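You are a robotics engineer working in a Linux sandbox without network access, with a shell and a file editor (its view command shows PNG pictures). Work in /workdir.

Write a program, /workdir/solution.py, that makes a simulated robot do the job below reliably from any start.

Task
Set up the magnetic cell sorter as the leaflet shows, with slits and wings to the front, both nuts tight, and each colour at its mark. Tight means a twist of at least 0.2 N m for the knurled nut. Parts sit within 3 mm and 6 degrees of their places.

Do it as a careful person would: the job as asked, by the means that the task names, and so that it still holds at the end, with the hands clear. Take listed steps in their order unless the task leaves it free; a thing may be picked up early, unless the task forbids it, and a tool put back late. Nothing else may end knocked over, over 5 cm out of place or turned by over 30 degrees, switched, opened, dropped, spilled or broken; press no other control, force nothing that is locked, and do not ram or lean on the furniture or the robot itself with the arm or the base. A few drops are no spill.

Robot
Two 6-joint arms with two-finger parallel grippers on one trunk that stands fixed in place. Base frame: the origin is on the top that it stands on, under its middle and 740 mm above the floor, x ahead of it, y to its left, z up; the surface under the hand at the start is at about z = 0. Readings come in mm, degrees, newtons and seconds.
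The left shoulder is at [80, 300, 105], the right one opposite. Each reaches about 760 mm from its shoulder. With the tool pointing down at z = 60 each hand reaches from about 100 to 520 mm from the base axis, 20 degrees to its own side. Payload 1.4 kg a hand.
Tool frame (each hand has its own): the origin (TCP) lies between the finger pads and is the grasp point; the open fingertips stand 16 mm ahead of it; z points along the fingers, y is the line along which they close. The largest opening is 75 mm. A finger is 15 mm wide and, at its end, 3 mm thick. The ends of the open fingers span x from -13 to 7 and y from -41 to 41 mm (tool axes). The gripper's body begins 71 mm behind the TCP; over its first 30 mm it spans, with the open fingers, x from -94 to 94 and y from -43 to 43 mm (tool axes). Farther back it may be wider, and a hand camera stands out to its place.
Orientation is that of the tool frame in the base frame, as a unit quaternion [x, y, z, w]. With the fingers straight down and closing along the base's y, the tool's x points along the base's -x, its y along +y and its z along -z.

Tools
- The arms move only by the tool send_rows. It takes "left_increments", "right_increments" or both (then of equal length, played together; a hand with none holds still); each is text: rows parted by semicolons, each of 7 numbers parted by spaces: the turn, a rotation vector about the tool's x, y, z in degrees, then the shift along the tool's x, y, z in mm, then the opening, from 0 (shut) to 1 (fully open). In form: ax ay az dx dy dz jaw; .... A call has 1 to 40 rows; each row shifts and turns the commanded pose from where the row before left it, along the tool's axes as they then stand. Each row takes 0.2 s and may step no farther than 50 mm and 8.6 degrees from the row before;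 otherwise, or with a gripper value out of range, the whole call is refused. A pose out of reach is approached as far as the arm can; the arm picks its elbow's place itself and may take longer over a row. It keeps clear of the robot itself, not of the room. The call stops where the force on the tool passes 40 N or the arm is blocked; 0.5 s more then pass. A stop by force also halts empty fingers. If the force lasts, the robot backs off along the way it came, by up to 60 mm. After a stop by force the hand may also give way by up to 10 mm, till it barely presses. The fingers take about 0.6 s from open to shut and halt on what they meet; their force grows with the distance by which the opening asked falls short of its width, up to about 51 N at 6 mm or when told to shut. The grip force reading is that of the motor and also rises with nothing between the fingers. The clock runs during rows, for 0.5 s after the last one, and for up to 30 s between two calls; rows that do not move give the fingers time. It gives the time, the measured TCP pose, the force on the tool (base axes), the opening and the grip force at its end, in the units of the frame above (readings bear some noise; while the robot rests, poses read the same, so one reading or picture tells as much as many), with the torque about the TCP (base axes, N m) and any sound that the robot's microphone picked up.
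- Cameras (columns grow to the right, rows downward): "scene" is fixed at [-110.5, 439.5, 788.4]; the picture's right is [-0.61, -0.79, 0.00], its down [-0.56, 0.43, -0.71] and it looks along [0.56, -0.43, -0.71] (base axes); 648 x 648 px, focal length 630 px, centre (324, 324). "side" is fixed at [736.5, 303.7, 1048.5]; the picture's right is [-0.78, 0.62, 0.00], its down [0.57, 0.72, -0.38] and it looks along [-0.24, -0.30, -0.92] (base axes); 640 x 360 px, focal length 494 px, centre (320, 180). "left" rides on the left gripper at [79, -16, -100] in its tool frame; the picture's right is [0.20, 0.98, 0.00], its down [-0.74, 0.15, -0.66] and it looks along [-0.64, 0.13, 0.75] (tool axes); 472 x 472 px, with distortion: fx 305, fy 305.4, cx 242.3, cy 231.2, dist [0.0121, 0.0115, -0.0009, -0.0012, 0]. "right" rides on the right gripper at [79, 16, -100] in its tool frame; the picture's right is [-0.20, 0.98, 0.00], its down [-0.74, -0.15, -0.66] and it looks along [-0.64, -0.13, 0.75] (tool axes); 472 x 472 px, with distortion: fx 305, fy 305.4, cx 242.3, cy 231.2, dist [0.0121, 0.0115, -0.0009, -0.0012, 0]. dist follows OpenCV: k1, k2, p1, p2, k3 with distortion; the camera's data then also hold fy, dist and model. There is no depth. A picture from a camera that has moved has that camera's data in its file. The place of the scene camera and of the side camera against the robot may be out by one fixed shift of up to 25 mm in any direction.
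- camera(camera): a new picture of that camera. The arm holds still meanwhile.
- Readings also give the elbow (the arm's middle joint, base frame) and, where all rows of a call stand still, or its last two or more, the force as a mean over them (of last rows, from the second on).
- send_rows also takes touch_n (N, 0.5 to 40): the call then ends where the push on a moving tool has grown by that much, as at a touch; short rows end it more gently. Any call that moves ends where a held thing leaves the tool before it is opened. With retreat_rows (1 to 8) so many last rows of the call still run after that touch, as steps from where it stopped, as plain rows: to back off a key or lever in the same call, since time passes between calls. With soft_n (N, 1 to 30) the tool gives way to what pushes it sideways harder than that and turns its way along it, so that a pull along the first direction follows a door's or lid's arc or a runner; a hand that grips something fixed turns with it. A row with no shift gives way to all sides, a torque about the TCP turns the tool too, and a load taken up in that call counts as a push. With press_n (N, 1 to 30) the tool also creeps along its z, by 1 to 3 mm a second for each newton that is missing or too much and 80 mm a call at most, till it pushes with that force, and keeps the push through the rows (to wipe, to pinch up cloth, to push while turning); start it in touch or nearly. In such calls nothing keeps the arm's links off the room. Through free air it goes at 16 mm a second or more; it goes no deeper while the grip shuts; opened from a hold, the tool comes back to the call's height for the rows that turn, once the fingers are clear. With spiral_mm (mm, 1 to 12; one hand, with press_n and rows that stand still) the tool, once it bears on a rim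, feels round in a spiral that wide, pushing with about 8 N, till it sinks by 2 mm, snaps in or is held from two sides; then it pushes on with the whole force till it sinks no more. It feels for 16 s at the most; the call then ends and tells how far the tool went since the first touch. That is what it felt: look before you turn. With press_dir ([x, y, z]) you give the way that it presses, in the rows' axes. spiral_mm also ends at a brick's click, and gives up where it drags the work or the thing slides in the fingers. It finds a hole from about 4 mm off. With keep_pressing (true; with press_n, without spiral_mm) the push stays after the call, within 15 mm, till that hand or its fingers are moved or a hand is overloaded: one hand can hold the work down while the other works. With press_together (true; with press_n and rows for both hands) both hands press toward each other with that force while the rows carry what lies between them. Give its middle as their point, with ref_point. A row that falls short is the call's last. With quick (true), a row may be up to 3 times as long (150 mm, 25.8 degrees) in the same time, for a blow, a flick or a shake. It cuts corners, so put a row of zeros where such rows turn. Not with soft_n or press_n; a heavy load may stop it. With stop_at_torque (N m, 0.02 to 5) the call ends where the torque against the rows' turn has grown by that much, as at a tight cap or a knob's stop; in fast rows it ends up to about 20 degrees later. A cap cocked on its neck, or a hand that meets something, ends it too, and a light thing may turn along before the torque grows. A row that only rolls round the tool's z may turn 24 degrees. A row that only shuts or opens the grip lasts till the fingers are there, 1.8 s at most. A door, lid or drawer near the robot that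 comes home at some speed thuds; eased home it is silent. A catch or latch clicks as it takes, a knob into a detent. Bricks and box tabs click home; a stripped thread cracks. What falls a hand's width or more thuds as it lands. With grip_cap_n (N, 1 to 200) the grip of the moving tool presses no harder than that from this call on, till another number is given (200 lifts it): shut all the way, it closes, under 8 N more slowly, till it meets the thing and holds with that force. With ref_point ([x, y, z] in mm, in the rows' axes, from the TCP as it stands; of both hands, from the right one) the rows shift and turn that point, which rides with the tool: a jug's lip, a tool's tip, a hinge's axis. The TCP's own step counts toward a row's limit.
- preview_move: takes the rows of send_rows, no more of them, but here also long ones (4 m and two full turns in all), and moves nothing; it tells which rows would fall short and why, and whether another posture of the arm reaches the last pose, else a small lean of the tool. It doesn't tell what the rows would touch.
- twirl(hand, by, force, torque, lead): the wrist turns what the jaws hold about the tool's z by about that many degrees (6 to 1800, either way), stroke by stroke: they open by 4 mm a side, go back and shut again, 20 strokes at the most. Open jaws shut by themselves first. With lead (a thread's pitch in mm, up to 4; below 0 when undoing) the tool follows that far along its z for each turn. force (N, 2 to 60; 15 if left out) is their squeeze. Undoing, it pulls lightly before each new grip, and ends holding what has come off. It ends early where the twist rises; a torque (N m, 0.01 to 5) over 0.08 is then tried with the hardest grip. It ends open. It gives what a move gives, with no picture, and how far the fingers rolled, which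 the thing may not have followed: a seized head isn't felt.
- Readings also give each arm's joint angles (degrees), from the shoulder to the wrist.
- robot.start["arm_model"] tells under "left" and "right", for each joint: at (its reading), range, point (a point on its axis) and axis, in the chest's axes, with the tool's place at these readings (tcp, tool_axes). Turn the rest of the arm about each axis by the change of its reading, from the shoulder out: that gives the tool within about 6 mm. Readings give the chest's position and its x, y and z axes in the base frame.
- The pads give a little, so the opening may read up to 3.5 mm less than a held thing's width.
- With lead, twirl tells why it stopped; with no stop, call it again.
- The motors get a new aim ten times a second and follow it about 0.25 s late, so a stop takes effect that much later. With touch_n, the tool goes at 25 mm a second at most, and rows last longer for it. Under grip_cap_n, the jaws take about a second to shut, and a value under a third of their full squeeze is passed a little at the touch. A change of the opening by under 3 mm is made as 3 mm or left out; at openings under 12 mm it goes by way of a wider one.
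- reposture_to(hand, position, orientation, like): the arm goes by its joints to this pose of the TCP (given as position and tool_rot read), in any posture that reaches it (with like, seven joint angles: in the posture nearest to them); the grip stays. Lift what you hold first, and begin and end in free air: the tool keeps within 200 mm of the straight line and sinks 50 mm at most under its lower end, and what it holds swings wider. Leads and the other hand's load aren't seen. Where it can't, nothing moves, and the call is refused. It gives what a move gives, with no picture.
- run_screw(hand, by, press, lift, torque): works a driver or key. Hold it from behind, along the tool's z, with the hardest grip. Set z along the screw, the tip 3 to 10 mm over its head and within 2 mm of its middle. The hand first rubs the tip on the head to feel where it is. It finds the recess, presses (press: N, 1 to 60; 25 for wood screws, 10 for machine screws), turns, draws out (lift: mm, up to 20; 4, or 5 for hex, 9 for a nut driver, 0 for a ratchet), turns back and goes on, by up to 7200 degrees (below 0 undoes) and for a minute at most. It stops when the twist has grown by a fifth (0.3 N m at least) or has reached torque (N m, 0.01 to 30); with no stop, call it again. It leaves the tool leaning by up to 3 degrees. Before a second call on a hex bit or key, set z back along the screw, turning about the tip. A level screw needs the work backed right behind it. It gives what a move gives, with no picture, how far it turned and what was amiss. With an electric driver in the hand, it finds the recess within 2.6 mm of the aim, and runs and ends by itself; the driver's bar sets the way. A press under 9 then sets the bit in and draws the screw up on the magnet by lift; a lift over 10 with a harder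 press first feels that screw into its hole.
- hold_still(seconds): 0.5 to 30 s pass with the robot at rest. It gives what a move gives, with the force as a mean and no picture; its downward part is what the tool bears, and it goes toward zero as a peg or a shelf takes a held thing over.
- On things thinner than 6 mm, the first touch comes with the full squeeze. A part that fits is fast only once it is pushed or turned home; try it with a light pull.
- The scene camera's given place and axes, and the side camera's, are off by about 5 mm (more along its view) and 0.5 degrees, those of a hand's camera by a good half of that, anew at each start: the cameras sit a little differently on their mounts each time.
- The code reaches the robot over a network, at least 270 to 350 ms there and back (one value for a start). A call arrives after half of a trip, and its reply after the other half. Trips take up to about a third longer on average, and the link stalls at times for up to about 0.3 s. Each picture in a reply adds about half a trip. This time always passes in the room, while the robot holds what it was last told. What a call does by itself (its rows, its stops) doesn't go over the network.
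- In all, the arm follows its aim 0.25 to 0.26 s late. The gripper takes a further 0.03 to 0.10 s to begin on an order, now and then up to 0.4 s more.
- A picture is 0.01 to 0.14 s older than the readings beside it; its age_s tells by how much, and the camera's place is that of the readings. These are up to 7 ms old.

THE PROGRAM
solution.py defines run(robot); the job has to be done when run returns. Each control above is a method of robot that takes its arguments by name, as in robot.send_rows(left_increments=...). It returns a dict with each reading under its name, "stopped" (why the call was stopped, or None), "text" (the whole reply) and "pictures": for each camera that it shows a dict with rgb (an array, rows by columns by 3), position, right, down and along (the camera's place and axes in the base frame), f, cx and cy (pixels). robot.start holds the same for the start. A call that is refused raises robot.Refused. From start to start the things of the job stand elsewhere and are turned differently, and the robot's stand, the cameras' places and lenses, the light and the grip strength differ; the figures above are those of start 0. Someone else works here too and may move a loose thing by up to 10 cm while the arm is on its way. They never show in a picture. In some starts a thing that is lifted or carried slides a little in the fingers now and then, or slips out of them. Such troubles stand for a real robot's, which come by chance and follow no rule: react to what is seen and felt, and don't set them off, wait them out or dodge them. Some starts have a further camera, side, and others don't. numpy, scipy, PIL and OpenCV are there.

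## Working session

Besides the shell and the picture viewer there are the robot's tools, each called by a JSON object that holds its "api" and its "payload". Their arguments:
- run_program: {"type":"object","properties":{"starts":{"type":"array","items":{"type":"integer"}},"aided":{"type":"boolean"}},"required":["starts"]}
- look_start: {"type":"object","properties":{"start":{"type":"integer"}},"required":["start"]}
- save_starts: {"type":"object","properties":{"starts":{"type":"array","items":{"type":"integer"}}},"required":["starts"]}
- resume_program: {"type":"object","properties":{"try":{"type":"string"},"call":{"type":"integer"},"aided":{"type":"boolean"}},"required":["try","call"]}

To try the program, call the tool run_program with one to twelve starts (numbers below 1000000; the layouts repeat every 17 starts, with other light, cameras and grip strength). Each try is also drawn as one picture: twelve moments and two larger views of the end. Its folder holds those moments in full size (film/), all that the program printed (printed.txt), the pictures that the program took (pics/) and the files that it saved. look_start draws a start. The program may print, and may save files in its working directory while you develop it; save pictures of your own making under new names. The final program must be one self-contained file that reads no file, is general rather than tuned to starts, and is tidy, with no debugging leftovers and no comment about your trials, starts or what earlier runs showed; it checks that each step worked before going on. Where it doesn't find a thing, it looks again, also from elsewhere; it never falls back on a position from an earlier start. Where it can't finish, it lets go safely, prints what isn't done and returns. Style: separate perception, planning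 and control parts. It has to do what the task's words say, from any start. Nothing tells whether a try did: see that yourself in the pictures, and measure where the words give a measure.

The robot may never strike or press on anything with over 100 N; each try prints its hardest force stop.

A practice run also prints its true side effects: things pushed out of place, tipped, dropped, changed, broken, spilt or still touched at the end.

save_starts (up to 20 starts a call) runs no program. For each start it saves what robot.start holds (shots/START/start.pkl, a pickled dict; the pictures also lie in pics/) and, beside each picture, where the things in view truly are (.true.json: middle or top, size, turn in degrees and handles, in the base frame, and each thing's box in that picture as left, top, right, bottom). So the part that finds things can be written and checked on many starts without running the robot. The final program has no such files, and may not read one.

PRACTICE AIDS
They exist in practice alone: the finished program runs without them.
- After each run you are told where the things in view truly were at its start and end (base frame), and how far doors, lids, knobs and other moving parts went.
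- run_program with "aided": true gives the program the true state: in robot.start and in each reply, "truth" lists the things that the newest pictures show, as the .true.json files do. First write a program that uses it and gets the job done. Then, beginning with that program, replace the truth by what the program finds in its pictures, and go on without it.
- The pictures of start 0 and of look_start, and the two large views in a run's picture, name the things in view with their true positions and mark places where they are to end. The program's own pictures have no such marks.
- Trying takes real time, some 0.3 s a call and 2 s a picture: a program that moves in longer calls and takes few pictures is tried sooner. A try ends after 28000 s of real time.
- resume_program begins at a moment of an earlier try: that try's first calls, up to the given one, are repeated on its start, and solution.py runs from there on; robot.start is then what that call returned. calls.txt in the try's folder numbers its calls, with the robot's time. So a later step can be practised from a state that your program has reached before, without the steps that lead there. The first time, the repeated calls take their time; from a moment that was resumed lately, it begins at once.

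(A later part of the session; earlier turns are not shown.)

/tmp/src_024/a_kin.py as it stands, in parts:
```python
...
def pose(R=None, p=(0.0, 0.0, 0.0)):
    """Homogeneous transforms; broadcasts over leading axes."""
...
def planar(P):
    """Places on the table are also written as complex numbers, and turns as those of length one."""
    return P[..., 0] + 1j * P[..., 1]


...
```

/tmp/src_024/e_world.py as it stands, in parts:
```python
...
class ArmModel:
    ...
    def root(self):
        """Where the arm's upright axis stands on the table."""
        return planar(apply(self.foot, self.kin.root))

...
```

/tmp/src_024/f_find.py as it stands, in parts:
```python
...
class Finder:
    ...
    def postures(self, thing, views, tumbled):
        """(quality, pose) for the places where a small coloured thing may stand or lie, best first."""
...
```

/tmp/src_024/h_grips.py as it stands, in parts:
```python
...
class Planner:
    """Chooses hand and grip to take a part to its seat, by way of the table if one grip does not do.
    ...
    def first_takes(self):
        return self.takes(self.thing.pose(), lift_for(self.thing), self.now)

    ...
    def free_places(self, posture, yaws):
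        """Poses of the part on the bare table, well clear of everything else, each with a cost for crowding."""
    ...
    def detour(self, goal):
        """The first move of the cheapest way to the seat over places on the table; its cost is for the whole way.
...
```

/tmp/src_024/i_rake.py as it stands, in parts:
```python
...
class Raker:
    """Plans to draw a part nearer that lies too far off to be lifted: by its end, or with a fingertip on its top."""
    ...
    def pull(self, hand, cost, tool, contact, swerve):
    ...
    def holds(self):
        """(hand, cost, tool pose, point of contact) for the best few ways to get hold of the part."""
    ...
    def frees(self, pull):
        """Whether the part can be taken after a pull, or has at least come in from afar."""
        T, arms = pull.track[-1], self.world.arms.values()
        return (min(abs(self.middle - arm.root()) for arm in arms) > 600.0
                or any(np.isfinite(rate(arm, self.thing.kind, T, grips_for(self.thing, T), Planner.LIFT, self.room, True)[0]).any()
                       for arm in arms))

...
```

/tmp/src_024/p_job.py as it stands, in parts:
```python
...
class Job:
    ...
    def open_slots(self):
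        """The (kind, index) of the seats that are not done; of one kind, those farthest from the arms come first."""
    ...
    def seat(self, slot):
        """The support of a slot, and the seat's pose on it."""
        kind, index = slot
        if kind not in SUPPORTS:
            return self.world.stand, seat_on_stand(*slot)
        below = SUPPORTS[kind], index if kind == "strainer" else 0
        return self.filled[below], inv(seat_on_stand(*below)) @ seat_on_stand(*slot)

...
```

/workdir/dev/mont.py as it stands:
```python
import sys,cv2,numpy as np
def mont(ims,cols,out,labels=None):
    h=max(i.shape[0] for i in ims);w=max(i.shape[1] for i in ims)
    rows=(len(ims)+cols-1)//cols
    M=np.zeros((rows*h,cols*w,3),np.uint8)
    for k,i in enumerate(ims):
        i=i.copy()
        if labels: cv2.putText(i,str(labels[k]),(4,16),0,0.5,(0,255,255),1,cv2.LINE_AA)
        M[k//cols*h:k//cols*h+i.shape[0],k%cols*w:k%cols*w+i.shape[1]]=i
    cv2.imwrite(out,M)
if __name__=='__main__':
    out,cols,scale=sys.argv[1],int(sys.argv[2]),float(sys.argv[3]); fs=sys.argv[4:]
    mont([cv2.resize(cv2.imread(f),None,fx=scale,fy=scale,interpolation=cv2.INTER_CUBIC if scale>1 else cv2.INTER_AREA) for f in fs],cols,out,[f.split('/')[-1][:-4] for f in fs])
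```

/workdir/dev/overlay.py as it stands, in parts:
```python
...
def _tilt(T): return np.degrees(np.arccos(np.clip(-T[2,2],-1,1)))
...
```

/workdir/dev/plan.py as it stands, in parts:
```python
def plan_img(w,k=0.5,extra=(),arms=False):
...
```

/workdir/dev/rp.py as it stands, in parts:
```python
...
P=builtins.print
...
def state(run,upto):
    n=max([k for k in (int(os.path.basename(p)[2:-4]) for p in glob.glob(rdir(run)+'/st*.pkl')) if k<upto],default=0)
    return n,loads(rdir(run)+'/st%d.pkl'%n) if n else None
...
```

View /workdir/runs/024_start23/film.png

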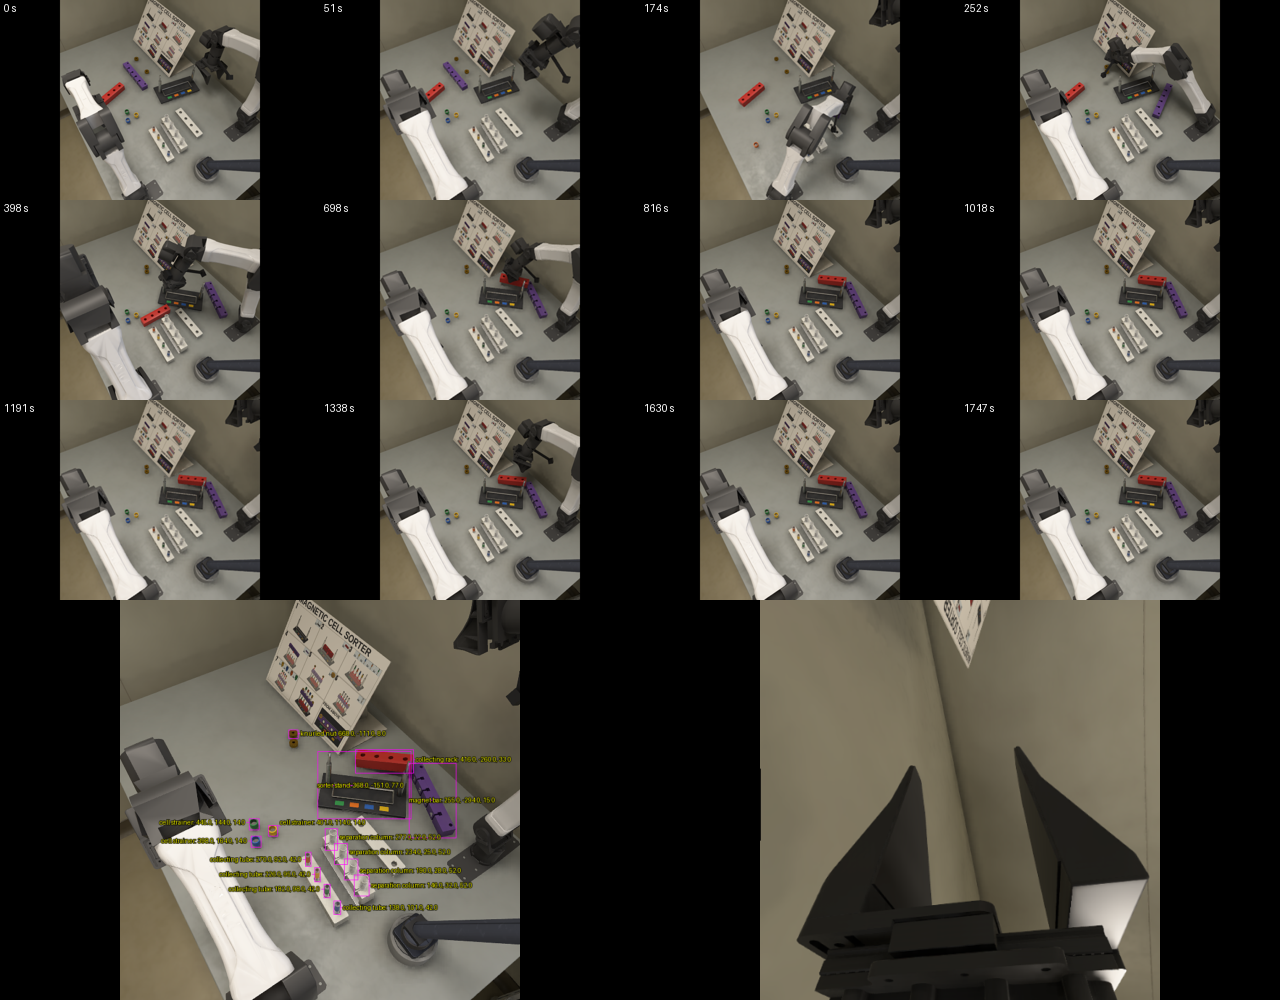

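```bash
cd /workdir && sed -n 95,536p src/e_world.py
```

```text
    USUAL_FOOT, FOOT = (3.0, 0.0, -2.0, 0.0, -1.0, 0.0), (7, 3, 2.5, 0.25, 0.35, 0.3)
    MOUNT = (1.5, 1.5, 3.6, 0.25, 0.2, 0.2)
    PLAY = 0.13

    def __init__(self, belief, hand, reading, camera):
        self.belief, self.hand, self.kin = belief, hand, Kinematics(hand)
        root = pose(p=self.kin.root)
        self.foot, self.terms = root @ twist(self.USUAL_FOOT) @ inv(root), self.USUAL.copy()
        self.stated_mount = inv(reading) @ camera
        self.mount = self.stated_mount
        self.q, self.side = self.kin.inverse(reading)[0], np.zeros(6)
        self.width, self.load, self.mishaps = 75.0, 0.0, np.zeros((0, 4, 4))
        self.block = belief.add(self, 42)
        self.fading = slice(self.block.stop - 6, self.block.stop)
        self.forget()

    def forget(self):
        self.belief.reset(self.block, np.concatenate([self.FOOT, self.MOUNT, self.SPREAD.ravel()]))

    def correct(self, step):
        root = pose(p=self.kin.root)
        self.foot = self.foot @ root @ twist(step[:6]) @ inv(root)
        self.mount = self.mount @ twist(step[6:12])
        self.terms += step[12:].reshape(5, 6)

    def side_after(self, path):
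        """On which side of its play each joint stands after going through these joint angles."""
        side, q = self.side, self.q
        for to in path:
            side, q = np.clip(side + (to - q) / self.PLAY, -1, 1), to
        return side

    def moved(self, q, side):
        keep = np.exp(-np.linalg.norm(q - self.q) / 25.0)
        self.terms[4] *= keep
        self.belief.P[self.fading] *= keep
        self.belief.P[:, self.fading] *= keep
        self.belief.widen(self.fading, self.SPREAD[4] * np.sqrt(1 - keep ** 2))
        self.q, self.side = q, side

    def doubt(self):
        """Allow that the model is farther off than it was thought to be, most of all in this posture."""
        self.belief.widen(slice(self.block.start + 12, self.block.stop), 0.25 * self.SPREAD.ravel())
        self.belief.widen(self.fading, np.full(6, 0.3))

    def factors(self, q, side):
        return np.array([np.ones(6), (q - self.MIDDLE) / 57.3, self.kin.gravity(q, self.load), side, np.ones(6)])

    def error(self, q, side):
        return (self.terms * self.factors(q, side)).sum(0)

    def true_joints(self):
        return self.q + self.error(self.q, self.side)

    def reading_for(self, q):
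        """What the joints read when they truly stand at q."""
        return q - self.error(q - self.terms[0], self.side)

    def pose(self):
        return self.foot @ self.kin.forward(self.true_joints())

    def shyness(self, tools):
        """A cost for poses of the tool that are like those at which something has gone wrong."""
        apart = (tools[..., None, :3, :] - self.mishaps[:, :3]) / (0.4, 0.4, 0.4, 30.0)
        return 6.0 * np.exp(-np.square(apart).sum((-1, -2))).sum(-1)

    def root(self):
        """Where the arm's upright axis stands on the table."""
        return planar(apply(self.foot, self.kin.root))

    def frame(self):
        """The tool's true pose, and how it moves (in the base frame) with each error."""
        factors = self.factors(self.q, self.side)
        at, along, T = self.kin.axes(self.q + (self.terms * factors).sum(0))
        screws = adjoint(self.foot) @ np.vstack([np.radians(np.cross(at, along)).T, along.T])
        J = self.belief.zeros()
        J[:, self.block] = np.hstack([adjoint(self.foot @ pose(p=self.kin.root)), np.zeros((6, 6))]
                                     + [screws * f for f in factors])
        return self.foot @ T, J

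    def camera(self):
        T, J = self.frame()
        J[:, self.block.start + 6:self.block.start + 12] = adjoint(T @ self.mount)
        return T @ self.mount, J


class Thing:
    """A rigid thing whose pose is given in the frame of its parent: the table (None), a thing or an arm."""

    def __init__(self, belief, kind, shape, colour=None):
        self.belief, self.kind, self.shape, self.colour = belief, kind, shape, colour
        self.name = f"{colour} {kind}" if kind in ("tube", "strainer") else kind
        self.parent = self.local = self.origin = None
        self.seated, self.misses = False, 0
        self.block = belief.add(self, 6)

    @property
    def known(self):
        return self.local is not None

    @property
    def small(self):
        return self.kind in ("tube", "strainer", "nut", "column")

    @property
    def held(self):
        return isinstance(self.parent, ArmModel) or (self.parent is not None and self.parent.held)

    def lineage(self):
        """The things that it rests on, from the table up, and itself."""
        return (self.parent.lineage() if isinstance(self.parent, Thing) else []) + [self]

    def middle(self):
        return apply(self.pose(), self.shape.ball()[0])

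    def correct(self, step):
        if self.known and step.any():
            self.local = self.local @ twist(step)

    def pose(self):
        return self.local if self.parent is None else self.parent.pose() @ self.local

    def frame(self):
        T, J = (np.eye(4), self.belief.zeros()) if self.parent is None else self.parent.frame()
        T = T @ self.local
        J[:, self.block] = adjoint(T)
        return T, J

    def put(self, parent, local, sigma):
        """Start afresh from a pose; sigma is given along the parent's axes."""
        self.parent, self.local = parent, np.array(local, float)
        self.belief.reset(self.block, np.zeros(6))
        self.loosen(sigma)

    def loosen(self, sigma):
        turn = adjoint(pose(self.local[:3, :3].T))
        self.belief.widen(self.block, turn @ np.diag(np.square(sigma, dtype=float)) @ turn.T)

    def hand_to(self, parent):
        """Keep the pose, but from now on move with another parent."""
        T, J = self.frame()
        P, JP = (np.eye(4), self.belief.zeros()) if parent is None else parent.frame()
        self.belief.replace(self.block, adjoint(inv(T)) @ (J - JP))
        self.parent, self.local = parent, inv(P) @ T


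def relative(frame, of):
    """The pose of one frame in another, with the Jacobian along its own axes."""
    (C, JC), (T, JT) = frame(), of()
    return inv(C) @ T, adjoint(inv(T)) @ (JT - JC)


class Fit:
    """A shape's outline matched to the edges of a picture, from a pose A (camera frame) with covariance S."""

    NOISE, NUISANCE = 0.45, np.array([0.15, 0.15, 0.2, 0.35])

    def __init__(self, picture, shape, A, S, shown):
        self.picture, self.shape, self.A, self.shown = picture, shape, A, shown
        self.S = S + np.diag([1e-4] * 6)
        self.start, self.weight = A, np.zeros(0)
        self.quality = self.count = self.share = self.surprise = 0.0
        if self.choose_points():
            doubt = self.doubt(self.S)
            if doubt > 1.3:
                doubt = self.search()
            for reach in [r for r in (9.0, 6.0, 4.0) if r < 3.5 * doubt] + [3.0, 2.0, 2.0]:
                if reach > 2.0 and not self.choose_points():
                    break
                self.refine(reach)

    def choose_points(self):
        points = self.shape.outline(inv(self.A)[:3, 3])
        self.points = points[self.shown(self.A, points[:, :3])]
        self.share = len(self.points) / max(len(points), 1)
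        if len(self.points) < 8:
            self.quality = self.count = 0.0
            return False
        self.linearise()
        return True

    def linearise(self):
        R, P = self.A[:3, :3], self.points
        X = apply(self.A, P[:, :3])
        self.uv, self.n = self.picture.normals(X, P[:, 3:6] @ R.T, P[:, 6:9] @ R.T)
        self.J = self.slopes(X, P[:, :3], self.n)
        self.weight = P[:, 12] * np.clip(Shape.STEP * self.picture.f[0] / X[:, 2] / 3.0, 0.3, 1.3)

    def slopes(self, X, P, n):
        """Pixels moved along n for each small motion of the shape."""
        nf = n * self.picture.f
        g = np.column_stack([nf / X[:, 2:], -(nf * X[:, :2]).sum(1) / X[:, 2] ** 2]) @ self.A[:3, :3]
        return np.hstack([g, np.radians(np.cross(P, g))])

    def doubt(self, S):
        return float(np.sqrt(np.percentile(((self.J @ S) * self.J).sum(1), 85)))

    def search(self):
        """Slide the outline over the picture to where it agrees best; gives the doubt that is left, in pixels."""
        middle = np.tile(self.points[:, :3].mean(0), (2, 1))
        J = self.slopes(apply(self.A, middle), middle, np.eye(2))
        spread = J @ self.S @ J.T + 0.5 * np.eye(2)
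        radius = min(3.2 * np.sqrt(np.linalg.eigvalsh(spread)[1]), 40.0)
        steps = np.arange(-16, 17) * max(1.0, radius / 16)
        shifts = np.stack(np.meshgrid(steps, steps), -1).reshape(-1, 2)
        far = ((shifts @ np.linalg.inv(spread)) * shifts).sum(1)
        shifts, far = shifts[far < 11], far[far < 11]
        some = slice(None, None, len(self.uv) // 110 + 1)
        score = self.weight[some] @ self.picture.agreement(self.uv[some], self.n[some], self.points[some, 9:12], shifts)
        gain = self.S @ J.T @ np.linalg.inv(spread)
        self.A = self.A @ twist(gain @ shifts[(score / self.weight[some].sum() - 0.004 * far).argmax()])
        return self.doubt(self.S - gain @ J @ self.S)

    def refine(self, reach):
        self.linearise()
        offset, clear, lighter = self.picture.edges(self.uv, self.n, self.points[:, 9:12], reach)
        J = np.column_stack([self.J, self.n, np.ones(len(offset)), lighter])
        prior = np.zeros((10, 10))
        prior[:6, :6], prior[6:, 6:] = np.linalg.inv(self.S), np.diag(self.NUISANCE ** -2)
        away = np.concatenate([untwist(inv(self.start) @ self.A), np.zeros(4)])
        x = np.zeros(10)
        for scale in (0.6, 0.35, 0.25):
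            w = self.weight * clear / (1 + ((offset - J @ x) / (scale * reach)) ** 2) ** 1.5 / self.NOISE ** 2
            H, g = J.T @ (J * w[:, None]), J.T @ (w * offset)
            x = np.linalg.solve(H + prior, g - prior @ away)
        self.A = self.A @ twist(x[:6])
        self.residual, self.used = offset - J @ x, w
        self.count = self.weight @ (clear * (np.abs(self.residual) < 1.0))
        self.quality = self.count / self.weight.sum()
        self.surprise = float((away + x)[:6] @ prior[:6, :6] @ (away + x)[:6])
        spare = H[:6, 6:] @ np.linalg.inv((H + prior)[6:, 6:])
        self.H = H[:6, :6] - spare @ H[6:, :6]
        self.g = g[:6] - spare @ g[6:] - self.H @ x[:6]

    def verdict(self, small):
        """True where the shape is there, False where it should show but does not, else None."""
        if self.quality > 0.55 and self.count > (7 if small else 25) and self.surprise < 22:
            return True
        if self.share > 0.5 and self.weight.sum() > (9 if small else 40) and (self.quality < 0.4 or self.surprise >= 22):
            return False
        return None

    def score(self):
        """Matched outline less unmatched outline."""
        return self.count * (2 - 1 / self.quality) if self.quality else -np.inf

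    def likelihood(self):
        """Information and gradient about the fitted pose, allowing for flaws in the shape."""
        middle, radius = self.shape.ball()
        flaws = np.diag(np.square([0.12] * 3 + [min(0.4, 12.0 / radius)] * 3))
        depth = (middle - inv(self.A)[:3, 3]) * min(0.02, 0.5 / radius)
        flaws[:3, :3] += np.outer(depth, depth)
        soften = np.linalg.inv(np.eye(6) + self.H @ flaws)
        H = soften @ self.H
        return (H + H.T) / 2, soften @ self.g


class View:
    """A picture, and how the arms stood when it was taken."""

    def __init__(self, picture, stance):
        self.picture, self.name, self.stance, self.T = picture, picture.name, stance, picture.stated
        self.verdict, self.screens = {}, []


class World:
    """The estimate of the arms, the cameras and the things on the table."""

    NUDGE, SWAY = resting(3.0, 2.0), (5.0, 5.0, 5.0, 0.8, 0.8, 2.0)

    def __init__(self, start):
        self.belief = belief = Belief()
        pictures = {name: Picture(name, data) for name, data in start["pictures"].items()}
        self.arms = {hand: ArmModel(belief, hand, read_pose(start, hand), pictures[hand].stated) for hand in HANDS}
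        self.cameras = {name: self.arms.get(name) or FixedCamera(belief, p.stated) for name, p in pictures.items()}
        self.greys = {}
        self.stand, self.rack = Thing(belief, "stand", stand_shape()), Thing(belief, "rack", rack_shape())
        self.bar = Thing(belief, "bar", bar_shape())
        self.nuts = [Thing(belief, "nut", nut_shape()) for _ in range(2)]
        self.tubes = [Thing(belief, "tube", tube_shape(c), c) for c in COLOURS]
        self.columns = [Thing(belief, "column", column_shape()) for _ in range(4)]
        self.strainers = [Thing(belief, "strainer", strainer_shape(c), c) for c in COLOURS]
        self.tube_holder = Thing(belief, "tube holder", holder_shape(-18.7, 18.7, 29.1))
        self.column_holder = Thing(belief, "column holder", holder_shape(-14.6, 21.3, 49.2))
        self.spare_holder = Thing(belief, "spare holder", holder_shape(-19.0, 19.0, 16.0, True))
        self.leaflet = Thing(belief, "leaflet", leaflet_shape())
        self.things = [self.stand, self.bar, self.rack, self.column_holder, self.tube_holder, self.spare_holder,
                       *self.tubes, *self.strainers, *self.nuts, *self.columns, self.leaflet]
        self.ground = np.zeros((0, 3))
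        self.table = np.array([(x, y, 0.0) for x in (40, 80) for y in (-280, 280)])
        for arm in self.arms.values():
            self.claim(arm.kin.spheres(arm.q)[0], 58.0)
            self.claim([arm.kin.root], 115.0)

    def claim(self, points, margin):
        """Count the room round these points as part of the work place."""
        ring = margin * axis_rot(2, np.arange(0, 360, 30))[:, :, 0]
        ground = np.vstack([self.ground, (np.asarray(points)[:, None] + ring).reshape(-1, 3)])
        self.ground = ground[ConvexHull(ground[:, :2]).vertices]

    def inland(self, points):
        """How far points lie inside what is known to be table."""
        edge = ConvexHull(self.table[:, :2]).equations
        return -(points[..., :2] @ edge[:, :2].T + edge[:, 2]).max(-1)

    def known(self):
        return [t for t in self.things if t.known]

    def held_by(self, hand):
        return next((t for t in self.things if t.parent is self.arms[hand]), None)

    def view(self, name, data):
        picture = Picture(name, data)
        if name in self.arms:
            arm = self.arms[name]
            arm.moved(arm.kin.inverse(picture.stated @ inv(arm.stated_mount))[0], arm.side)
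        view = View(picture, self.stance())
        view.T = self.cameras[name].camera()[0]
        grey = picture.table_colour(view.T)
        if grey is not None:
            self.greys[name] = grey
        picture.balance(self.greys.get(name, np.full(3, Picture.GREY)))
        return view

    def stance(self):
        return {hand: (arm.q, arm.side, arm.width, arm.load) for hand, arm in self.arms.items()}

    def assume(self, stance):
        for hand, (q, side, width, load) in stance.items():
            arm = self.arms[hand]
            arm.moved(q, side)
            arm.width, arm.load = width, load

    @contextmanager
    def meanwhile(self):
        """For work on earlier views; afterwards the arms' models stand as the arms do."""
        stance = self.stance()
        yield
        self.assume(stance)

    def recall(self, view):
        """Put the arms' models back to how they stood for a view."""
        self.assume(view.stance)
        view.T = self.cameras[view.name].camera()[0]

    def screens(self, view):
        """Everything that can hide something in a view: (thing, shape, pose in the camera's frame)."""
        back = inv(view.T)
        found = [(t, t.shape, back @ t.pose()) for t in self.known()]
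        for hand, arm in self.arms.items():
            found.append((arm, gripper_shape(round(arm.width)), back @ arm.pose()))
            if hand != view.name:
                found.append((arm, limb_shape(arm.kin, arm.true_joints()), back @ arm.foot))
        return [(owner, shape, inv(A), apply(A, shape.ball()[0]), shape.ball()[1]) for owner, shape, A in found]

    @staticmethod
    def clear(picture, screens, X, but=None):
        """Which points (camera frame) lie in the picture with nothing in front of them."""
        ok = picture.sees(X)
        rays, depth = unit(X), np.linalg.norm(X, axis=1)
        for owner, shape, back, middle, radius in screens:
            along = rays @ middle
            near = ok & (middle @ middle - along ** 2 < (radius + 3) ** 2) & (along - radius < depth)
            if owner is not but and near.any():
                ok[near] = ~shape.hides(back[:3, 3], apply(back, X[near]), 1.0)
        return ok

    def shown(self, view, thing, screens):
        return lambda A, P: (self.clear(view.picture, screens, apply(A, P), thing)
                             & ~thing.shape.hides(inv(A)[:3, 3], P, -0.4))

    def fit(self, view, thing, screens, guess=None, sigma=np.zeros(6)):
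        """Match a thing where it is believed to be, or else at a guessed pose in the base frame; sigma adds to the doubt."""
        camera = self.cameras[view.name].camera
        A, J = relative(camera, thing.frame if guess is None else lambda: (guess, self.belief.zeros()))
        S = 2.0 * J @ self.belief.P @ J.T
        if guess is not None:
            S[:2] = S[:, :2] = 0
        turn = adjoint(pose((view.T @ A)[:3, :3].T))
        return Fit(view.picture, thing.shape, A, S + turn @ np.diag(np.square(sigma, dtype=float)) @ turn.T,
                   self.shown(view, thing, screens))

    def verdict(self, view, thing, fit):
        """As the fit's own verdict, but a match with a like thing that is known to be there does not count."""
        middle = apply(view.T @ fit.A, thing.shape.ball()[0])
        if any(t is not thing and t.name == thing.name and np.linalg.norm(t.middle() - middle) < 12.0 for t in self.known()):
            return False
        return fit.verdict(thing.small)

    def follow(self, view, thing, screens):
        """Match a thing where it is believed to be, or a little off that where it shows clearly that it or the hand is."""
        fit = self.fit(view, thing, screens)
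        if view.name in HANDS and thing.parent is None and fit.share > 0.3 and (fit.quality < 0.7 or fit.surprise > 14.0):
            for sigma in (self.NUDGE,) if thing.small else (self.NUDGE, self.SWAY):
                wide = self.fit(view, thing, screens, sigma=sigma)
                if self.verdict(view, thing, wide) and wide.quality > max(0.7, fit.quality + (0.15 if fit.surprise < 14.0 else -0.05)):
                    thing.loosen(self.NUDGE)
                    if sigma is self.SWAY:
                        self.arms[view.name].doubt()
                    return wide
        return fit

    def plausible(self, view, thing, fit):
        """Whether a match that was found without the belief's help agrees with it."""
        A, J = relative(self.cameras[view.name].camera, thing.frame)
        H, y = fit.likelihood()[0], untwist(inv(fit.A) @ A)
        return y @ np.linalg.solve(np.eye(6) + 2.0 * H @ J @ self.belief.P @ J.T, H @ y) < 25

    def accept(self, view, thing, fit):
        camera = self.cameras[view.name].camera

        def measure():
            A, J = relative(camera, thing.frame)
            return untwist(inv(fit.A) @ A), J

        self.belief.update(measure, *fit.likelihood())
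        view.T = camera()[0]

    def sight_fingers(self, view):
        """The open fingers tell how the hand's camera sits on its mount."""
        arm = self.arms.get(view.name)
        if arm is not None and arm.width > 74:
            A, J = relative(arm.camera, arm.frame)
            fit = Fit(view.picture, gripper_shape(75), A, 2.0 * J @ self.belief.P @ J.T,
                      lambda A, P: view.picture.sees(apply(A, P)))
            if fit.quality > 0.6:
                self.accept(view, arm, fit)

    def observe(self, view, things):
        """Take in what a view shows of these things; gives for each True (seen), False (not there) or None."""
        self.recall(view)
        verdict, screens = {}, None
        for thing in things:
            if thing.known:
                screens = screens or self.screens(view)
                fit = self.follow(view, thing, screens)
                verdict[thing] = self.verdict(view, thing, fit)
                if verdict[thing]:
                    before = view.T
                    self.accept(view, thing, fit)
                    screens = screens if np.abs(untwist(inv(before) @ view.T)).max() < 0.3 else None
        return verdict
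```

```bash
cd /workdir && cat src/f_find.py
```

```text
# ------------------------------------------------ perception: finding things

class Finder:
    """Finds things anywhere on the table, from views whose cameras are roughly known."""

    REGION = np.array([[-120.0, -760.0], [1000.0, 560.0]])
    MIDDLE = {"tube": 55.5, "strainer": 18.0, "nut": 10.0}
    TUMBLED = {"tube": (), "strainer": (63.0, 180.0), "nut": (50.0, 180.0)}     # tilts at which they rest, other than lying flat
    PRINTS = {"red": ((135, 209), (0, 116), (-134, 27), (1, 218), (-133, 118), (134, 115), (0, 34)),
              "purple": ((135, 48), (-133, 151), (1, 61))}

    def __init__(self, world):
        self.world = world

    @staticmethod
    def on_level(view, uv, z):
        """Where the rays of pixels meet a level plane; far away for those that do not."""
        d = view.picture.rays(uv) @ view.T[:3, :3].T
        return view.T[:3, 3] + d * (z - view.T[2, 3]) / np.minimum(d[..., 2:], -1e-3)

    def patches(self, view, colour, z, least, most):
        """Middles of the patches of a colour that would measure least to most mm across at a height."""
        found = []
        for blob in view.picture.blobs(colour, 0.25, 5):
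            uv = (blob.min(0) + blob.max(0)) / 2
            p = self.on_level(view, uv, z)
            size = np.ptp(blob, axis=0).max() * apply(inv(view.T), p)[2] / view.picture.f[0]
            if least < size < most and self.inside(p):
                found.append(p)
        return found

    def inside(self, p):
        return bool((p[:2] > self.REGION[0]).all() and (p[:2] < self.REGION[1]).all())

    # -- large things, each from one view

    def beam_guesses(self, view, thing):
        colour, length, top = ("red", 158.0, RACK_TOP) if thing.kind == "rack" else ("purple", 224.0, BAR_TOP)
        for blob in view.picture.blobs(colour, 0.25, 80):
            points = self.on_level(view, blob[::len(blob) // 1500 + 1], 0.7 * top)[:, :2]
            (x, y), (a, b), yaw = cv2.minAreaRect(points.astype(np.float32))
            a, b, yaw = (a, b, yaw) if a > b else (b, a, yaw + 90)
            if 0.5 * length < a < 1.2 * length + 50 and 22 < b < 110 and self.inside(np.array([x, y])):
                for along in (0,) if a > length - 8 else (-(length - a) / 2, (length - a) / 2):
                    for turn in (0, 180) if thing.kind == "bar" else (0,):
                        yield flat_pose(x, y, yaw) @ flat_pose(along, 0, turn), thing.shape

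    def stand_guesses(self, view):
        """The four marks lie in a row; they also tell the order of the colours."""
        marks = [(c, p) for c in COLOURS for p in self.patches(view, c, BASE_TOP, 9, 36)]
        for first, a in marks:
            for last, b in marks:
                if first != last and abs(np.linalg.norm(b - a) - 3 * PITCH) < 18:
                    between = [[c for c, p in marks if np.linalg.norm(p - a - (b - a) * k / 3) < 8] for k in (1, 2)]
                    if all(between) and len({first, last, between[0][0], between[1][0]}) == 4:
                        row = flat_pose(*(a + b)[:2] / 2, np.degrees(np.arctan2(*(b - a)[1::-1])))
                        yield row @ pose(p=(0, 40.8, 0)), stand_shape((first, between[0][0], between[1][0], last))

    def large(self, view, thing, screens):
        """The best match for the stand, the rack or the bar anywhere in a view, or None."""
        best, own = None, thing.shape
        for guess, thing.shape in list(self.stand_guesses(view) if thing.kind == "stand" else self.beam_guesses(view, thing)):
            fit = self.world.fit(view, thing, screens, guess, resting(5, 3))
            if fit.quality > 0.62 and fit.count > 30 and (best is None or fit.score() > best.score()):
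                best = fit
        thing.shape = own
        return best

    # -- other things, from several views

    def judge(self, thing, guess, sigma, views, most=6):
        """Refine a guessed pose over the nearest views; gives the mean quality, the pose and the fits."""
        turn = adjoint(pose(guess[:3, :3].T))
        S, fits = turn @ np.diag(np.square(sigma, dtype=float)) @ turn.T, []
        middle = apply(guess, thing.shape.ball()[0])
        for view in sorted(views, key=lambda v: np.linalg.norm(v.T[:3, 3] - middle) / v.picture.f[0]):
            A = inv(view.T) @ guess
            if len(fits) < most and view.picture.sees(apply(A, thing.shape.ball()[0]), -40):
                fit = Fit(view.picture, thing.shape, A, S + np.diag([0.5] * 3 + [0] * 3),
                          self.world.shown(view, thing, view.screens))
                if fit.share > 0.45:
                    fits.append(fit)
                    if fit.quality > 0.5:
                        guess = view.T @ fit.A
                        S = S @ np.linalg.inv(np.eye(6) + 0.3 * fit.likelihood()[0] @ S)
        return (sum(f.quality for f in fits) / (len(fits) + 0.3)), guess, fits

    def spots(self, views, colour, z, size):
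        """Places at a height where the views agree on a small patch of a colour, best first."""
        seen = [[p for p in self.patches(v, colour, z, 0.35 * size, 1.7 * size)
                 if self.world.clear(v.picture, v.screens, apply(inv(v.T), p[None]))[0]] for v in views]
        ranked = []
        for p in [p for some in seen for p in some]:
            near = [min(some, key=lambda s: np.linalg.norm(s - p)) if some else None for some in seen]
            agree = [q is not None and np.linalg.norm(q - p) < 9 for q in near]
            against = sum(self.world.clear(v.picture, v.screens, apply(inv(v.T), p[None]))[0]
                          for v, yes in zip(views, agree) if not yes)
            ranked.append((sum(agree) - 0.5 * against, np.mean([q for q, yes in zip(near, agree) if yes], 0)))
        best = []
        for score, p in sorted(ranked, key=lambda r: -r[0]):
            if score > 0 and all(np.linalg.norm(p - q) > 14 for q in best):
                best.append(p)
        return best

    def postures(self, thing, views, tumbled):
        """(quality, pose) for the places where a small coloured thing may stand or lie, best first."""
        colour, middle, foot = thing.colour or "brass", self.MIDDLE[thing.kind], HOLDER_FLOOR.get(thing.kind, 0.0)
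        found = []
        for p in self.spots(views, colour, foot + middle, 27)[:5]:
            quality, T, _ = self.judge(thing, pose(p=(p[0], p[1], foot)), resting(3, 0.1), views)
            found.append((quality, levelled(T, foot)))
        for tilt in (90.0, *(self.TUMBLED[thing.kind] if tumbled else ())):
            rest = thing.shape.tipped(tilt)
            x, _, z = apply(rest, (0, 0, middle))
            for p in self.spots(views, colour, z, 27)[:5]:
                tries = [flat_pose(p[0], p[1], yaw) @ shifted(rest, (-x, 0, 0)) for yaw in range(0, 360 if tilt < 180 else 1, 30)]
                T = max((self.judge(thing, T, (3, 3, 0.2, 0.3, 0.3, 12), views, 2)[:2] for T in tries), key=lambda r: r[0])[1]
                quality, T, _ = self.judge(thing, T, (2, 2, 0.3, 1, 1, 6), views)
                found.append((quality - (0.03 if tilt == 90 and thing.kind != "nut" else 0.08 if tumbled else 0.15), T))
        return sorted(found, key=lambda r: -r[0])

    def slab_guesses(self, thing, views, count=4):
        """Poses where the views, laid onto the height of a holder's top, show a light oblong of its size."""
        cell, (lo, hi) = 4.0, (thing.shape.corners.min(0), thing.shape.corners.max(0))
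        grid = np.stack(np.meshgrid(*[np.arange(a, b, cell) for a, b in self.REGION.T], [hi[2]], indexing="ij"), -1)[:, :, 0]
        total, shown = np.zeros((2,) + grid.shape[:2], np.float32), np.full(grid.shape[:2], 1.0, np.float32)
        for view in views:
            X = apply(inv(view.T), grid)
            ok = self.world.clear(view.picture, view.screens, X[::3, ::3].reshape(-1, 3)).reshape(X[::3, ::3].shape[:2])
            ok = cv2.erode(np.kron(ok, np.ones((3, 3), np.uint8))[:len(X), :X.shape[1]], np.ones((5, 5)))
            light = cv2.GaussianBlur(view.picture.sample(view.picture.project(X).clip(-9, 9999)).min(-1), (0, 0), 0.7)
            slope = np.array(np.gradient(light))
            total += ok * slope / (np.hypot(*slope) + 8.0)
            shown += ok
        slope, rim = total / shown, thing.shape.points[thing.shape.points[:, 11] > 0]
        found, half = [], int(hi[0] / cell) + 4
        for yaw in range(0, 180, 3):
            R = axis_rot(2, yaw)
            at = ((rim[:, :3] - (lo + hi) / 2) @ R.T / cell).round().astype(int) + half
            kernels = np.zeros((2, 2 * half + 1, 2 * half + 1), np.float32)
            for k in (0, 1):
                np.add.at(kernels[k], (at[:, 0], at[:, 1]), -(rim[:, 6:9] @ R.T)[:, k])
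            score = sum(cv2.filter2D(slope[k], -1, kernels[k]) for k in (0, 1))
            for _ in range(3):
                i, j = np.unravel_index(score.argmax(), score.shape)
                found.append((score[i, j], flat_pose(*grid[i, j, :2], yaw)))
                score[max(i - 8, 0):i + 9, max(j - 8, 0):j + 9] = 0
        best = []
        for _, T in sorted(found, key=lambda r: -r[0]):
            if len(best) < count and all(np.linalg.norm(T[:3, 3] - B[:3, 3]) > 25 for B in best):
                best.append(T)
        return [T @ pose(p=-(lo + hi) / 2 * (1, 1, 0)) for T in best]

    def leaflet_guesses(self, views, count=4):
        """Poses that lay the leaflet's red and purple drawings onto patches of these colours."""
        marks = {colour: np.array([on_leaflet(*at) for at in places]) for colour, places in self.PRINTS.items()}
        turns, guesses = axis_rot(2, np.arange(0, 360, 6)), []
        for colour, points in marks.items():
            for point in points[:3]:
                for p in self.spots(views, colour, point[2], 40)[:4]:
                    guesses.append(pose(turns, (p - turns @ point) * (1, 1, 0)))
        if not guesses:
            return []
        guesses, score = np.concatenate(guesses), 0
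        for view in views:
            A = inv(view.T) @ guesses
            facing = inv(A)[:, 1, 3] < 0.58 * inv(A)[:, 2, 3] - 50
            for colour, points in marks.items():
                apart = cv2.distanceTransform((~view.picture.mask(colour, 0.2)).astype(np.uint8), cv2.DIST_L2, 3)
                X = carry(A, points)
                miss = view.picture.sample(view.picture.project(X).clip(-9, 9999), apart) * X[..., 2] / view.picture.f[0]
                score = score + (view.picture.sees(X) * facing[:, None] * (np.exp(-(miss / 12) ** 2) - 0.3)).sum(1)
        return guesses[np.argsort(-score)[:count]]

    # -- the whole table

    def settle(self, views):
        for view in views:
            self.world.recall(view)
            view.screens = self.world.screens(view)

    def track_large(self, view):
        """Find or follow the stand, the bar and the rack, and with them correct the view's camera."""
        world, seen = self.world, False
        for thing in (world.stand, world.bar, world.rack):
            if world.observe(view, [thing]).get(thing):
                seen = True
                continue
            fit = self.large(view, thing, world.screens(view))
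            if fit is None:
                continue
            if not thing.known:
                T = view.T @ fit.A
                thing.shape = fit.shape
                thing.put(None, levelled(T), resting(60, 20))
            if world.plausible(view, thing, fit):
                world.accept(view, thing, fit)
                seen = True
        return seen

    def find_small(self, things, views, tumbled=False):
        """Give each of these tubes, strainers and nuts the best place that nothing else has taken, by choice near its last one."""
        offers, last = [], [thing.middle() for thing in things if thing.known]
        for thing in things:
            thing.local = None
        self.settle(views)
        for key in {(t.kind, t.colour) for t in things}:
            alike = [t for t in things if (t.kind, t.colour) == key]
            offers += [(quality + 0.15 * any(np.linalg.norm(T[:3, 3] - p) < 70.0 for p in last), T, alike)
                       for quality, T in self.postures(alike[0], views, tumbled) if quality > 0.5]
        for _, T, alike in sorted(offers, key=lambda offer: -offer[0]):
            thing = next((t for t in alike if not t.known), None)
            if thing is not None:
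                middle = apply(T, (0, 0, self.MIDDLE[thing.kind]))
                points = np.array([middle, (*middle[:2], 5.0)])
                if all(t.shape.distance(apply(inv(t.pose()), points)).min() > 3 for t in self.world.known()
                       if t.small or thing.kind != "tube" or T[2, 2] < 0.7):
                    thing.put(None, T, resting(2, 0.1) if abs(T[2, 2]) > 0.7 else (2, 2, 0.5, 2, 2, 5))

    def find_fixture(self, thing, guesses, views, sigma, least=0.6):
        rough = [self.judge(thing, T, sigma, views, 3)[:2] for T in guesses]
        fine = [self.judge(thing, T, resting(2, 1), views, 8) for _, T in sorted(rough, key=lambda r: -r[0])[:4]]
        quality, T, _ = max(fine, key=lambda r: r[0], default=(0, None, None))
        if quality > least:
            thing.put(None, levelled(T), resting(2, 1))
            self.settle(views)

    def find_columns(self, views):
        """The columns stand off the middle of their holder, which tells its front."""
        holder, columns = self.world.column_holder, self.world.columns
        self.find_fixture(holder, self.slab_guesses(holder, views), views, resting(3, 2))
        if holder.known:
            ways = (holder.local, holder.local @ flat_pose(0, 2 * holder.shape.ball()[0][1], 180))
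            merit = [sum(self.judge(columns[0], T @ holder_slot("column", i), resting(0.7, 0.1), views, 8)[0]
                         for i in range(4)) for T in ways]
            holder.put(None, ways[np.argmax(merit)], resting(2, 1))
            for i, column in enumerate(columns):
                column.put(holder, holder_slot("column", i), (0.3, 0.3, 0.1, 0.4, 0.4, 1.5))

    def find_tubes(self, views):
        """Find the holder, by its tubes if they show well, and tell which colour stands in which hole."""
        holder, tubes = self.world.tube_holder, self.world.tubes
        at = np.array([p[:2] for t in tubes for p in self.spots(views, t.colour, HOLDER_FLOOR["tube"] + self.MIDDLE["tube"], 27)[:1]])
        guesses = self.slab_guesses(holder, views)
        if len(at) == 4:
            along = np.linalg.svd(at - at.mean(0))[2][0]
            guesses.append(flat_pose(*at.mean(0), np.degrees(np.arctan2(along[1], along[0]))))
        best = (2.0, None, None)
        for guess in guesses:
            quality, T, _ = self.judge(holder, guess, resting(3, 2), views, 8)
            if quality > 0.3:
                merit = np.array([[self.colour_share(t, T @ holder_slot("tube", i), views) for i in range(4)] for t in tubes])
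                rows, holes = linear_sum_assignment(-merit)
                best = max(best, (quality + merit[rows, holes].sum(), T, holes), key=lambda r: r[0])
        if best[1] is not None:
            holder.put(None, levelled(best[1]), resting(2, 1))
            for tube, hole in zip(tubes, best[2]):
                tube.put(holder, holder_slot("tube", hole), (0.3, 0.3, 0.1, 0.7, 0.7, 0.1))

    def colour_share(self, thing, T, views):
        """In what share of the views that show it the middle of a thing has its colour."""
        hits = []
        for view in views:
            X = apply(inv(view.T) @ T, [(0, 0, self.MIDDLE[thing.kind])])
            if self.world.clear(view.picture, view.screens, X, thing)[0]:
                x, y = view.picture.project(X)[0].round().astype(int)
                hits.append(view.picture.mask(thing.colour, 0.2)[y - 2:y + 3, x - 2:x + 3].any())
        return sum(hits) / (len(hits) + 0.3)

    def find_rest(self, views):
        world = self.world
        self.settle(views)
        if not world.leaflet.known:
            self.find_fixture(world.leaflet, self.leaflet_guesses(views), views, resting(7, 4), 0.45)
        if not world.column_holder.known:
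            self.find_columns(views)
        if not world.tube_holder.known:
            self.find_tubes(views)
        if not world.spare_holder.known:
            self.settle(views)
            self.find_fixture(world.spare_holder, self.slab_guesses(world.spare_holder, views), views, resting(3, 2))
        self.find_small([t for t in world.tubes + world.strainers + world.nuts if not t.known], views)

    def build(self, views):
        """Work out the cameras' errors and the places of all things from the views of a survey."""
        world = self.world
        for view in views:
            world.recall(view)
            world.sight_fingers(view)
        waiting = sorted(views, key=lambda v: v.name in HANDS)
        for _ in range(2):
            waiting = [view for view in waiting if not self.track_large(view)]
        self.find_rest(views)
        for camera in world.cameras.values():
            camera.forget()
        for thing in world.known():
            if thing.parent is None and thing.local[2, 2] > 0.7:
                thing.put(None, thing.local, resting(8, 3))
        for view in views:
            world.recall(view)
            world.sight_fingers(view)
        for things in ([world.stand, world.bar, world.rack, world.column_holder, world.tube_holder, world.spare_holder],
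                       world.tubes + world.strainers + world.nuts):
            for view in views:
                world.observe(view, things)
        self.chart(views)

    def chart(self, views):
        """The table reaches at least round the things, and between their extremes as far as it looks bare."""
        world = self.world
        self.settle(views)
        for thing in world.known():
            corners = apply(thing.pose(), thing.shape.corners)
            world.claim(corners, 5.0 if thing is world.leaflet else 90.0)
            world.table = np.vstack([world.table, corners])
        lo, hi = world.table.min(0), world.table.max(0)
        grid = np.stack(np.meshgrid(np.arange(lo[0], hi[0], 20.0), np.arange(lo[1], hi[1], 20.0), [0.0]), -1).reshape(-1, 3)
        points, votes = grid[:, None] + 25.0 * axis_rot(2, [0, 90, 180, 270])[:, :, 0], 0
        for view in views:
            X = apply(inv(view.T), points)
            rgb = view.picture.sample(view.picture.project(X).clip(-9, 9999)) / Picture.GREY
            bare = (np.abs(rgb.mean(-1) - 1.0) < 0.3) & (np.ptp(rgb, axis=-1) < 0.1)
            votes = votes + world.clear(view.picture, view.screens, X.reshape(-1, 3)).reshape(bare.shape) * np.where(bare, 1, -1)
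        world.table = np.vstack([world.table, grid[(votes > 0).all(1)]])
        world.table = world.table[ConvexHull(world.table[:, :2]).vertices]
        world.claim(world.table, 5.0)

    # -- things that have moved

    def votes(self, thing, views):
        """In how many more of the views a thing shows at its believed place than is missed there."""
        verdicts = []
        for view in views:
            self.world.recall(view)
            verdicts.append(self.world.verdict(view, thing, self.world.fit(view, thing, self.world.screens(view))))
        return verdicts.count(True) - verdicts.count(False)

    def recognise(self, thing, views, guesses):
        """Whether a thing shows where it is believed to be or, if it is lost, at one of these (support, pose) pairs."""
        if thing.known:
            return self.votes(thing, views) > 0
        for support, local in guesses:
            thing.put(support, local, SEATED if support else resting(2.0, 2.0))
            if self.votes(thing, views) > 0:
                return True
        thing.parent = thing.local = None
        return False

    def find_large(self, thing, views):
        found = []
        for view in views:
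            self.world.recall(view)
            fit = self.large(view, thing, view.screens)
            found += [(fit.score(), view.T @ fit.A, fit.shape)] if fit else []
        if found:
            _, T, thing.shape = max(found, key=lambda r: r[0])
            thing.put(None, levelled(T), resting(4, 2))

    def find_holder(self, holder, views):
        """Find a holder that has been pushed; it is taken to have turned by less than a right angle."""
        before, middle = holder.local, holder.shape.ball()[0]
        guesses = [T for T in self.slab_guesses(holder, views, 8) if np.linalg.norm(T[:3, 3] - before[:3, 3]) < 130.0]
        guesses = [T if T[:3, 0] @ before[:3, 0] > 0 else T @ flat_pose(0, 2 * middle[1], 180) for T in guesses]
        self.find_fixture(holder, guesses, views, resting(3, 2))

    def seek(self, thing, views):
        """Search the views for a thing; gives whether it was found. If not, the belief stays as it was."""
        world, parent, local = self.world, thing.parent, thing.local
        before = thing.pose() if thing.known else None
        self.settle(views)
        if thing.kind in ("stand", "rack", "bar"):
            self.find_large(thing, views)
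        elif before is None and thing.kind not in ("strainer", "nut"):
            self.find_rest(views)
        elif thing.kind in self.MIDDLE:
            self.find_small([thing], views, tumbled=True)
        elif thing.kind.endswith("holder"):
            self.find_holder(thing, views)
        if thing.known and thing.local is not local:
            for view in views:
                world.observe(view, [thing])
            if self.votes(thing, views) > 0:
                if parent is not None and np.abs(thing.pose()[:3, 2:] - before[:3, 2:]).max() < 3.0:
                    thing.put(parent, local, SEATED)
                thing.seated, thing.misses = thing.seated and thing.parent is not None, 0
                return True
        if local is None:
            thing.local = None
        else:
            thing.put(parent, local, SEATED if parent else resting(1.0, 0.5))
        return False
```

```bash
cd /workdir && cat > /tmp/a.py <<'EOF'
exec(open('/workdir/dev/rp.py').read())
ims=[]
for run,n in (('024_start31',514),('024_start32',570),('024_start27',663)):
    k,J=state(run,n);w=J.world;nut=[t for t in w.nuts if not t.seated][0];T=nut.pose()
    slot=J.open_slots()[0];sup,seat=J.seat(slot);goal=sup.pose()@seat
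    p=Planner(w,nut);P(run,k,T[:3,3],T[:3,2],'takes',{h:(len(g.cost),g.cost.min().round(1)) for h,(g,_) in p.first_takes.items()},'r',[abs(planar(T[:3,3])-a.root()).round() for a in w.arms.values()])
    for h,(g,turn) in p.first_takes.items():
        tools=T@turn@g.poses;P('  tilts',[round(_tilt(t)) for t in tools],'in nut',[round(np.degrees(np.arccos(-x[2,2]))) for x in g.poses])
    if p.first_takes: P('  detour',p.detour(goal), [len(p.free_places(*x)[0]) for x in p.postures()])
    r=Raker(w,nut);H=r.holds();pulls=[r.pull(*h,s) for h in H for s in (0,-18,18)];P('  holds',len(H),'pulls',[(round(x.cost,1),len(x.tools),r.frees(x)) for x in pulls if x][:8])
    ims.append(plan_img(w))
cv2.imwrite('/tmp/o.png',np.hstack(ims))
EOF
OMP_NUM_THREADS=1 python -W ignore /tmp/a.py | sed 's/np.float64//g'; grep -n "def tipped" -A14 src/b_shape.py
```

```text
024_start31 513 [ 594.   -123.56    5.85] [ 0.68 -0.06  0.73] takes {'right': (5, (1.9))} r [(682.0), (563.0)]
  tilts [46, 42, 49, 35, 30] in nut [87, 83, 90, 78, 73]
  detour None [240]
  holds 8 pulls [((5.0), 4, True), ((6.6), 4, True), ((6.4), 4, True), ((5.2), 4, True), ((6.7), 4, True), ((6.6), 4, True), ((5.4), 4, True), ((7.0), 4, True)]
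024_start32 569 [ 613.95 -130.89    4.24] [ 0.68 -0.15  0.71] takes {'right': (3, (3.4))} r [(702.0), (575.0)]
  tilts [35, 49, 46] in nut [79, 91, 88]
  detour None [206]
  holds 8 pulls [((8.9), 3, True), ((10.3), 3, True), ((9.1), 3, True), ((10.6), 3, True), ((9.5), 3, True), ((11.0), 3, True)]
024_start27 662 [653.33 -68.52  15.47] [-0.02  0.01 -1.  ] takes {'right': (3, (2.2))} r [(693.0), (621.0)]
  tilts [44, 47, 40] in nut [135, 132, 139]
  detour None [205, 450]
  holds 8 pulls [((12.6), 6, np.True_), ((13.6), 9, np.True_), ((13.0), 5, np.True_), ((12.7), 6, np.True_), ((13.8), 9, np.True_), ((13.2), 5, np.True_), ((13.6), 5, np.True_), ((14.4), 9, np.True_)]
104:    def tipped(self, tilt):
105-        """The pose in which the shape, turned over by this angle, rests on the table with its middle over the origin."""
106-        R = axis_rot(1, tilt)
107-        return pose(R, -R @ self.ball()[0] * (1, 1, 0) - (self.corners @ R[2]).min() * UP)
108-
109-    def skin(self, spacing):
110-        """Points on the solids' surfaces, about this far apart."""
111-        found = []
112-        for corners, _ in self.solids:
113-            for a, b, c in corners[ConvexHull(corners).simplices]:
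114-                n = int(2 * max(np.linalg.norm(b - a), np.linalg.norm(c - a), np.linalg.norm(c - b)) / spacing) + 1
115-                i, j = np.nonzero(np.add.outer(np.arange(n + 1), np.arange(n + 1)) <= n)
116-                found.append(a + np.outer(i, b - a) / n + np.outer(j, c - a) / n)
117-        points = np.vstack([self.corners] + found)
118-        return points[np.unique((points / spacing).round(), axis=0, return_index=True)[1]]
```

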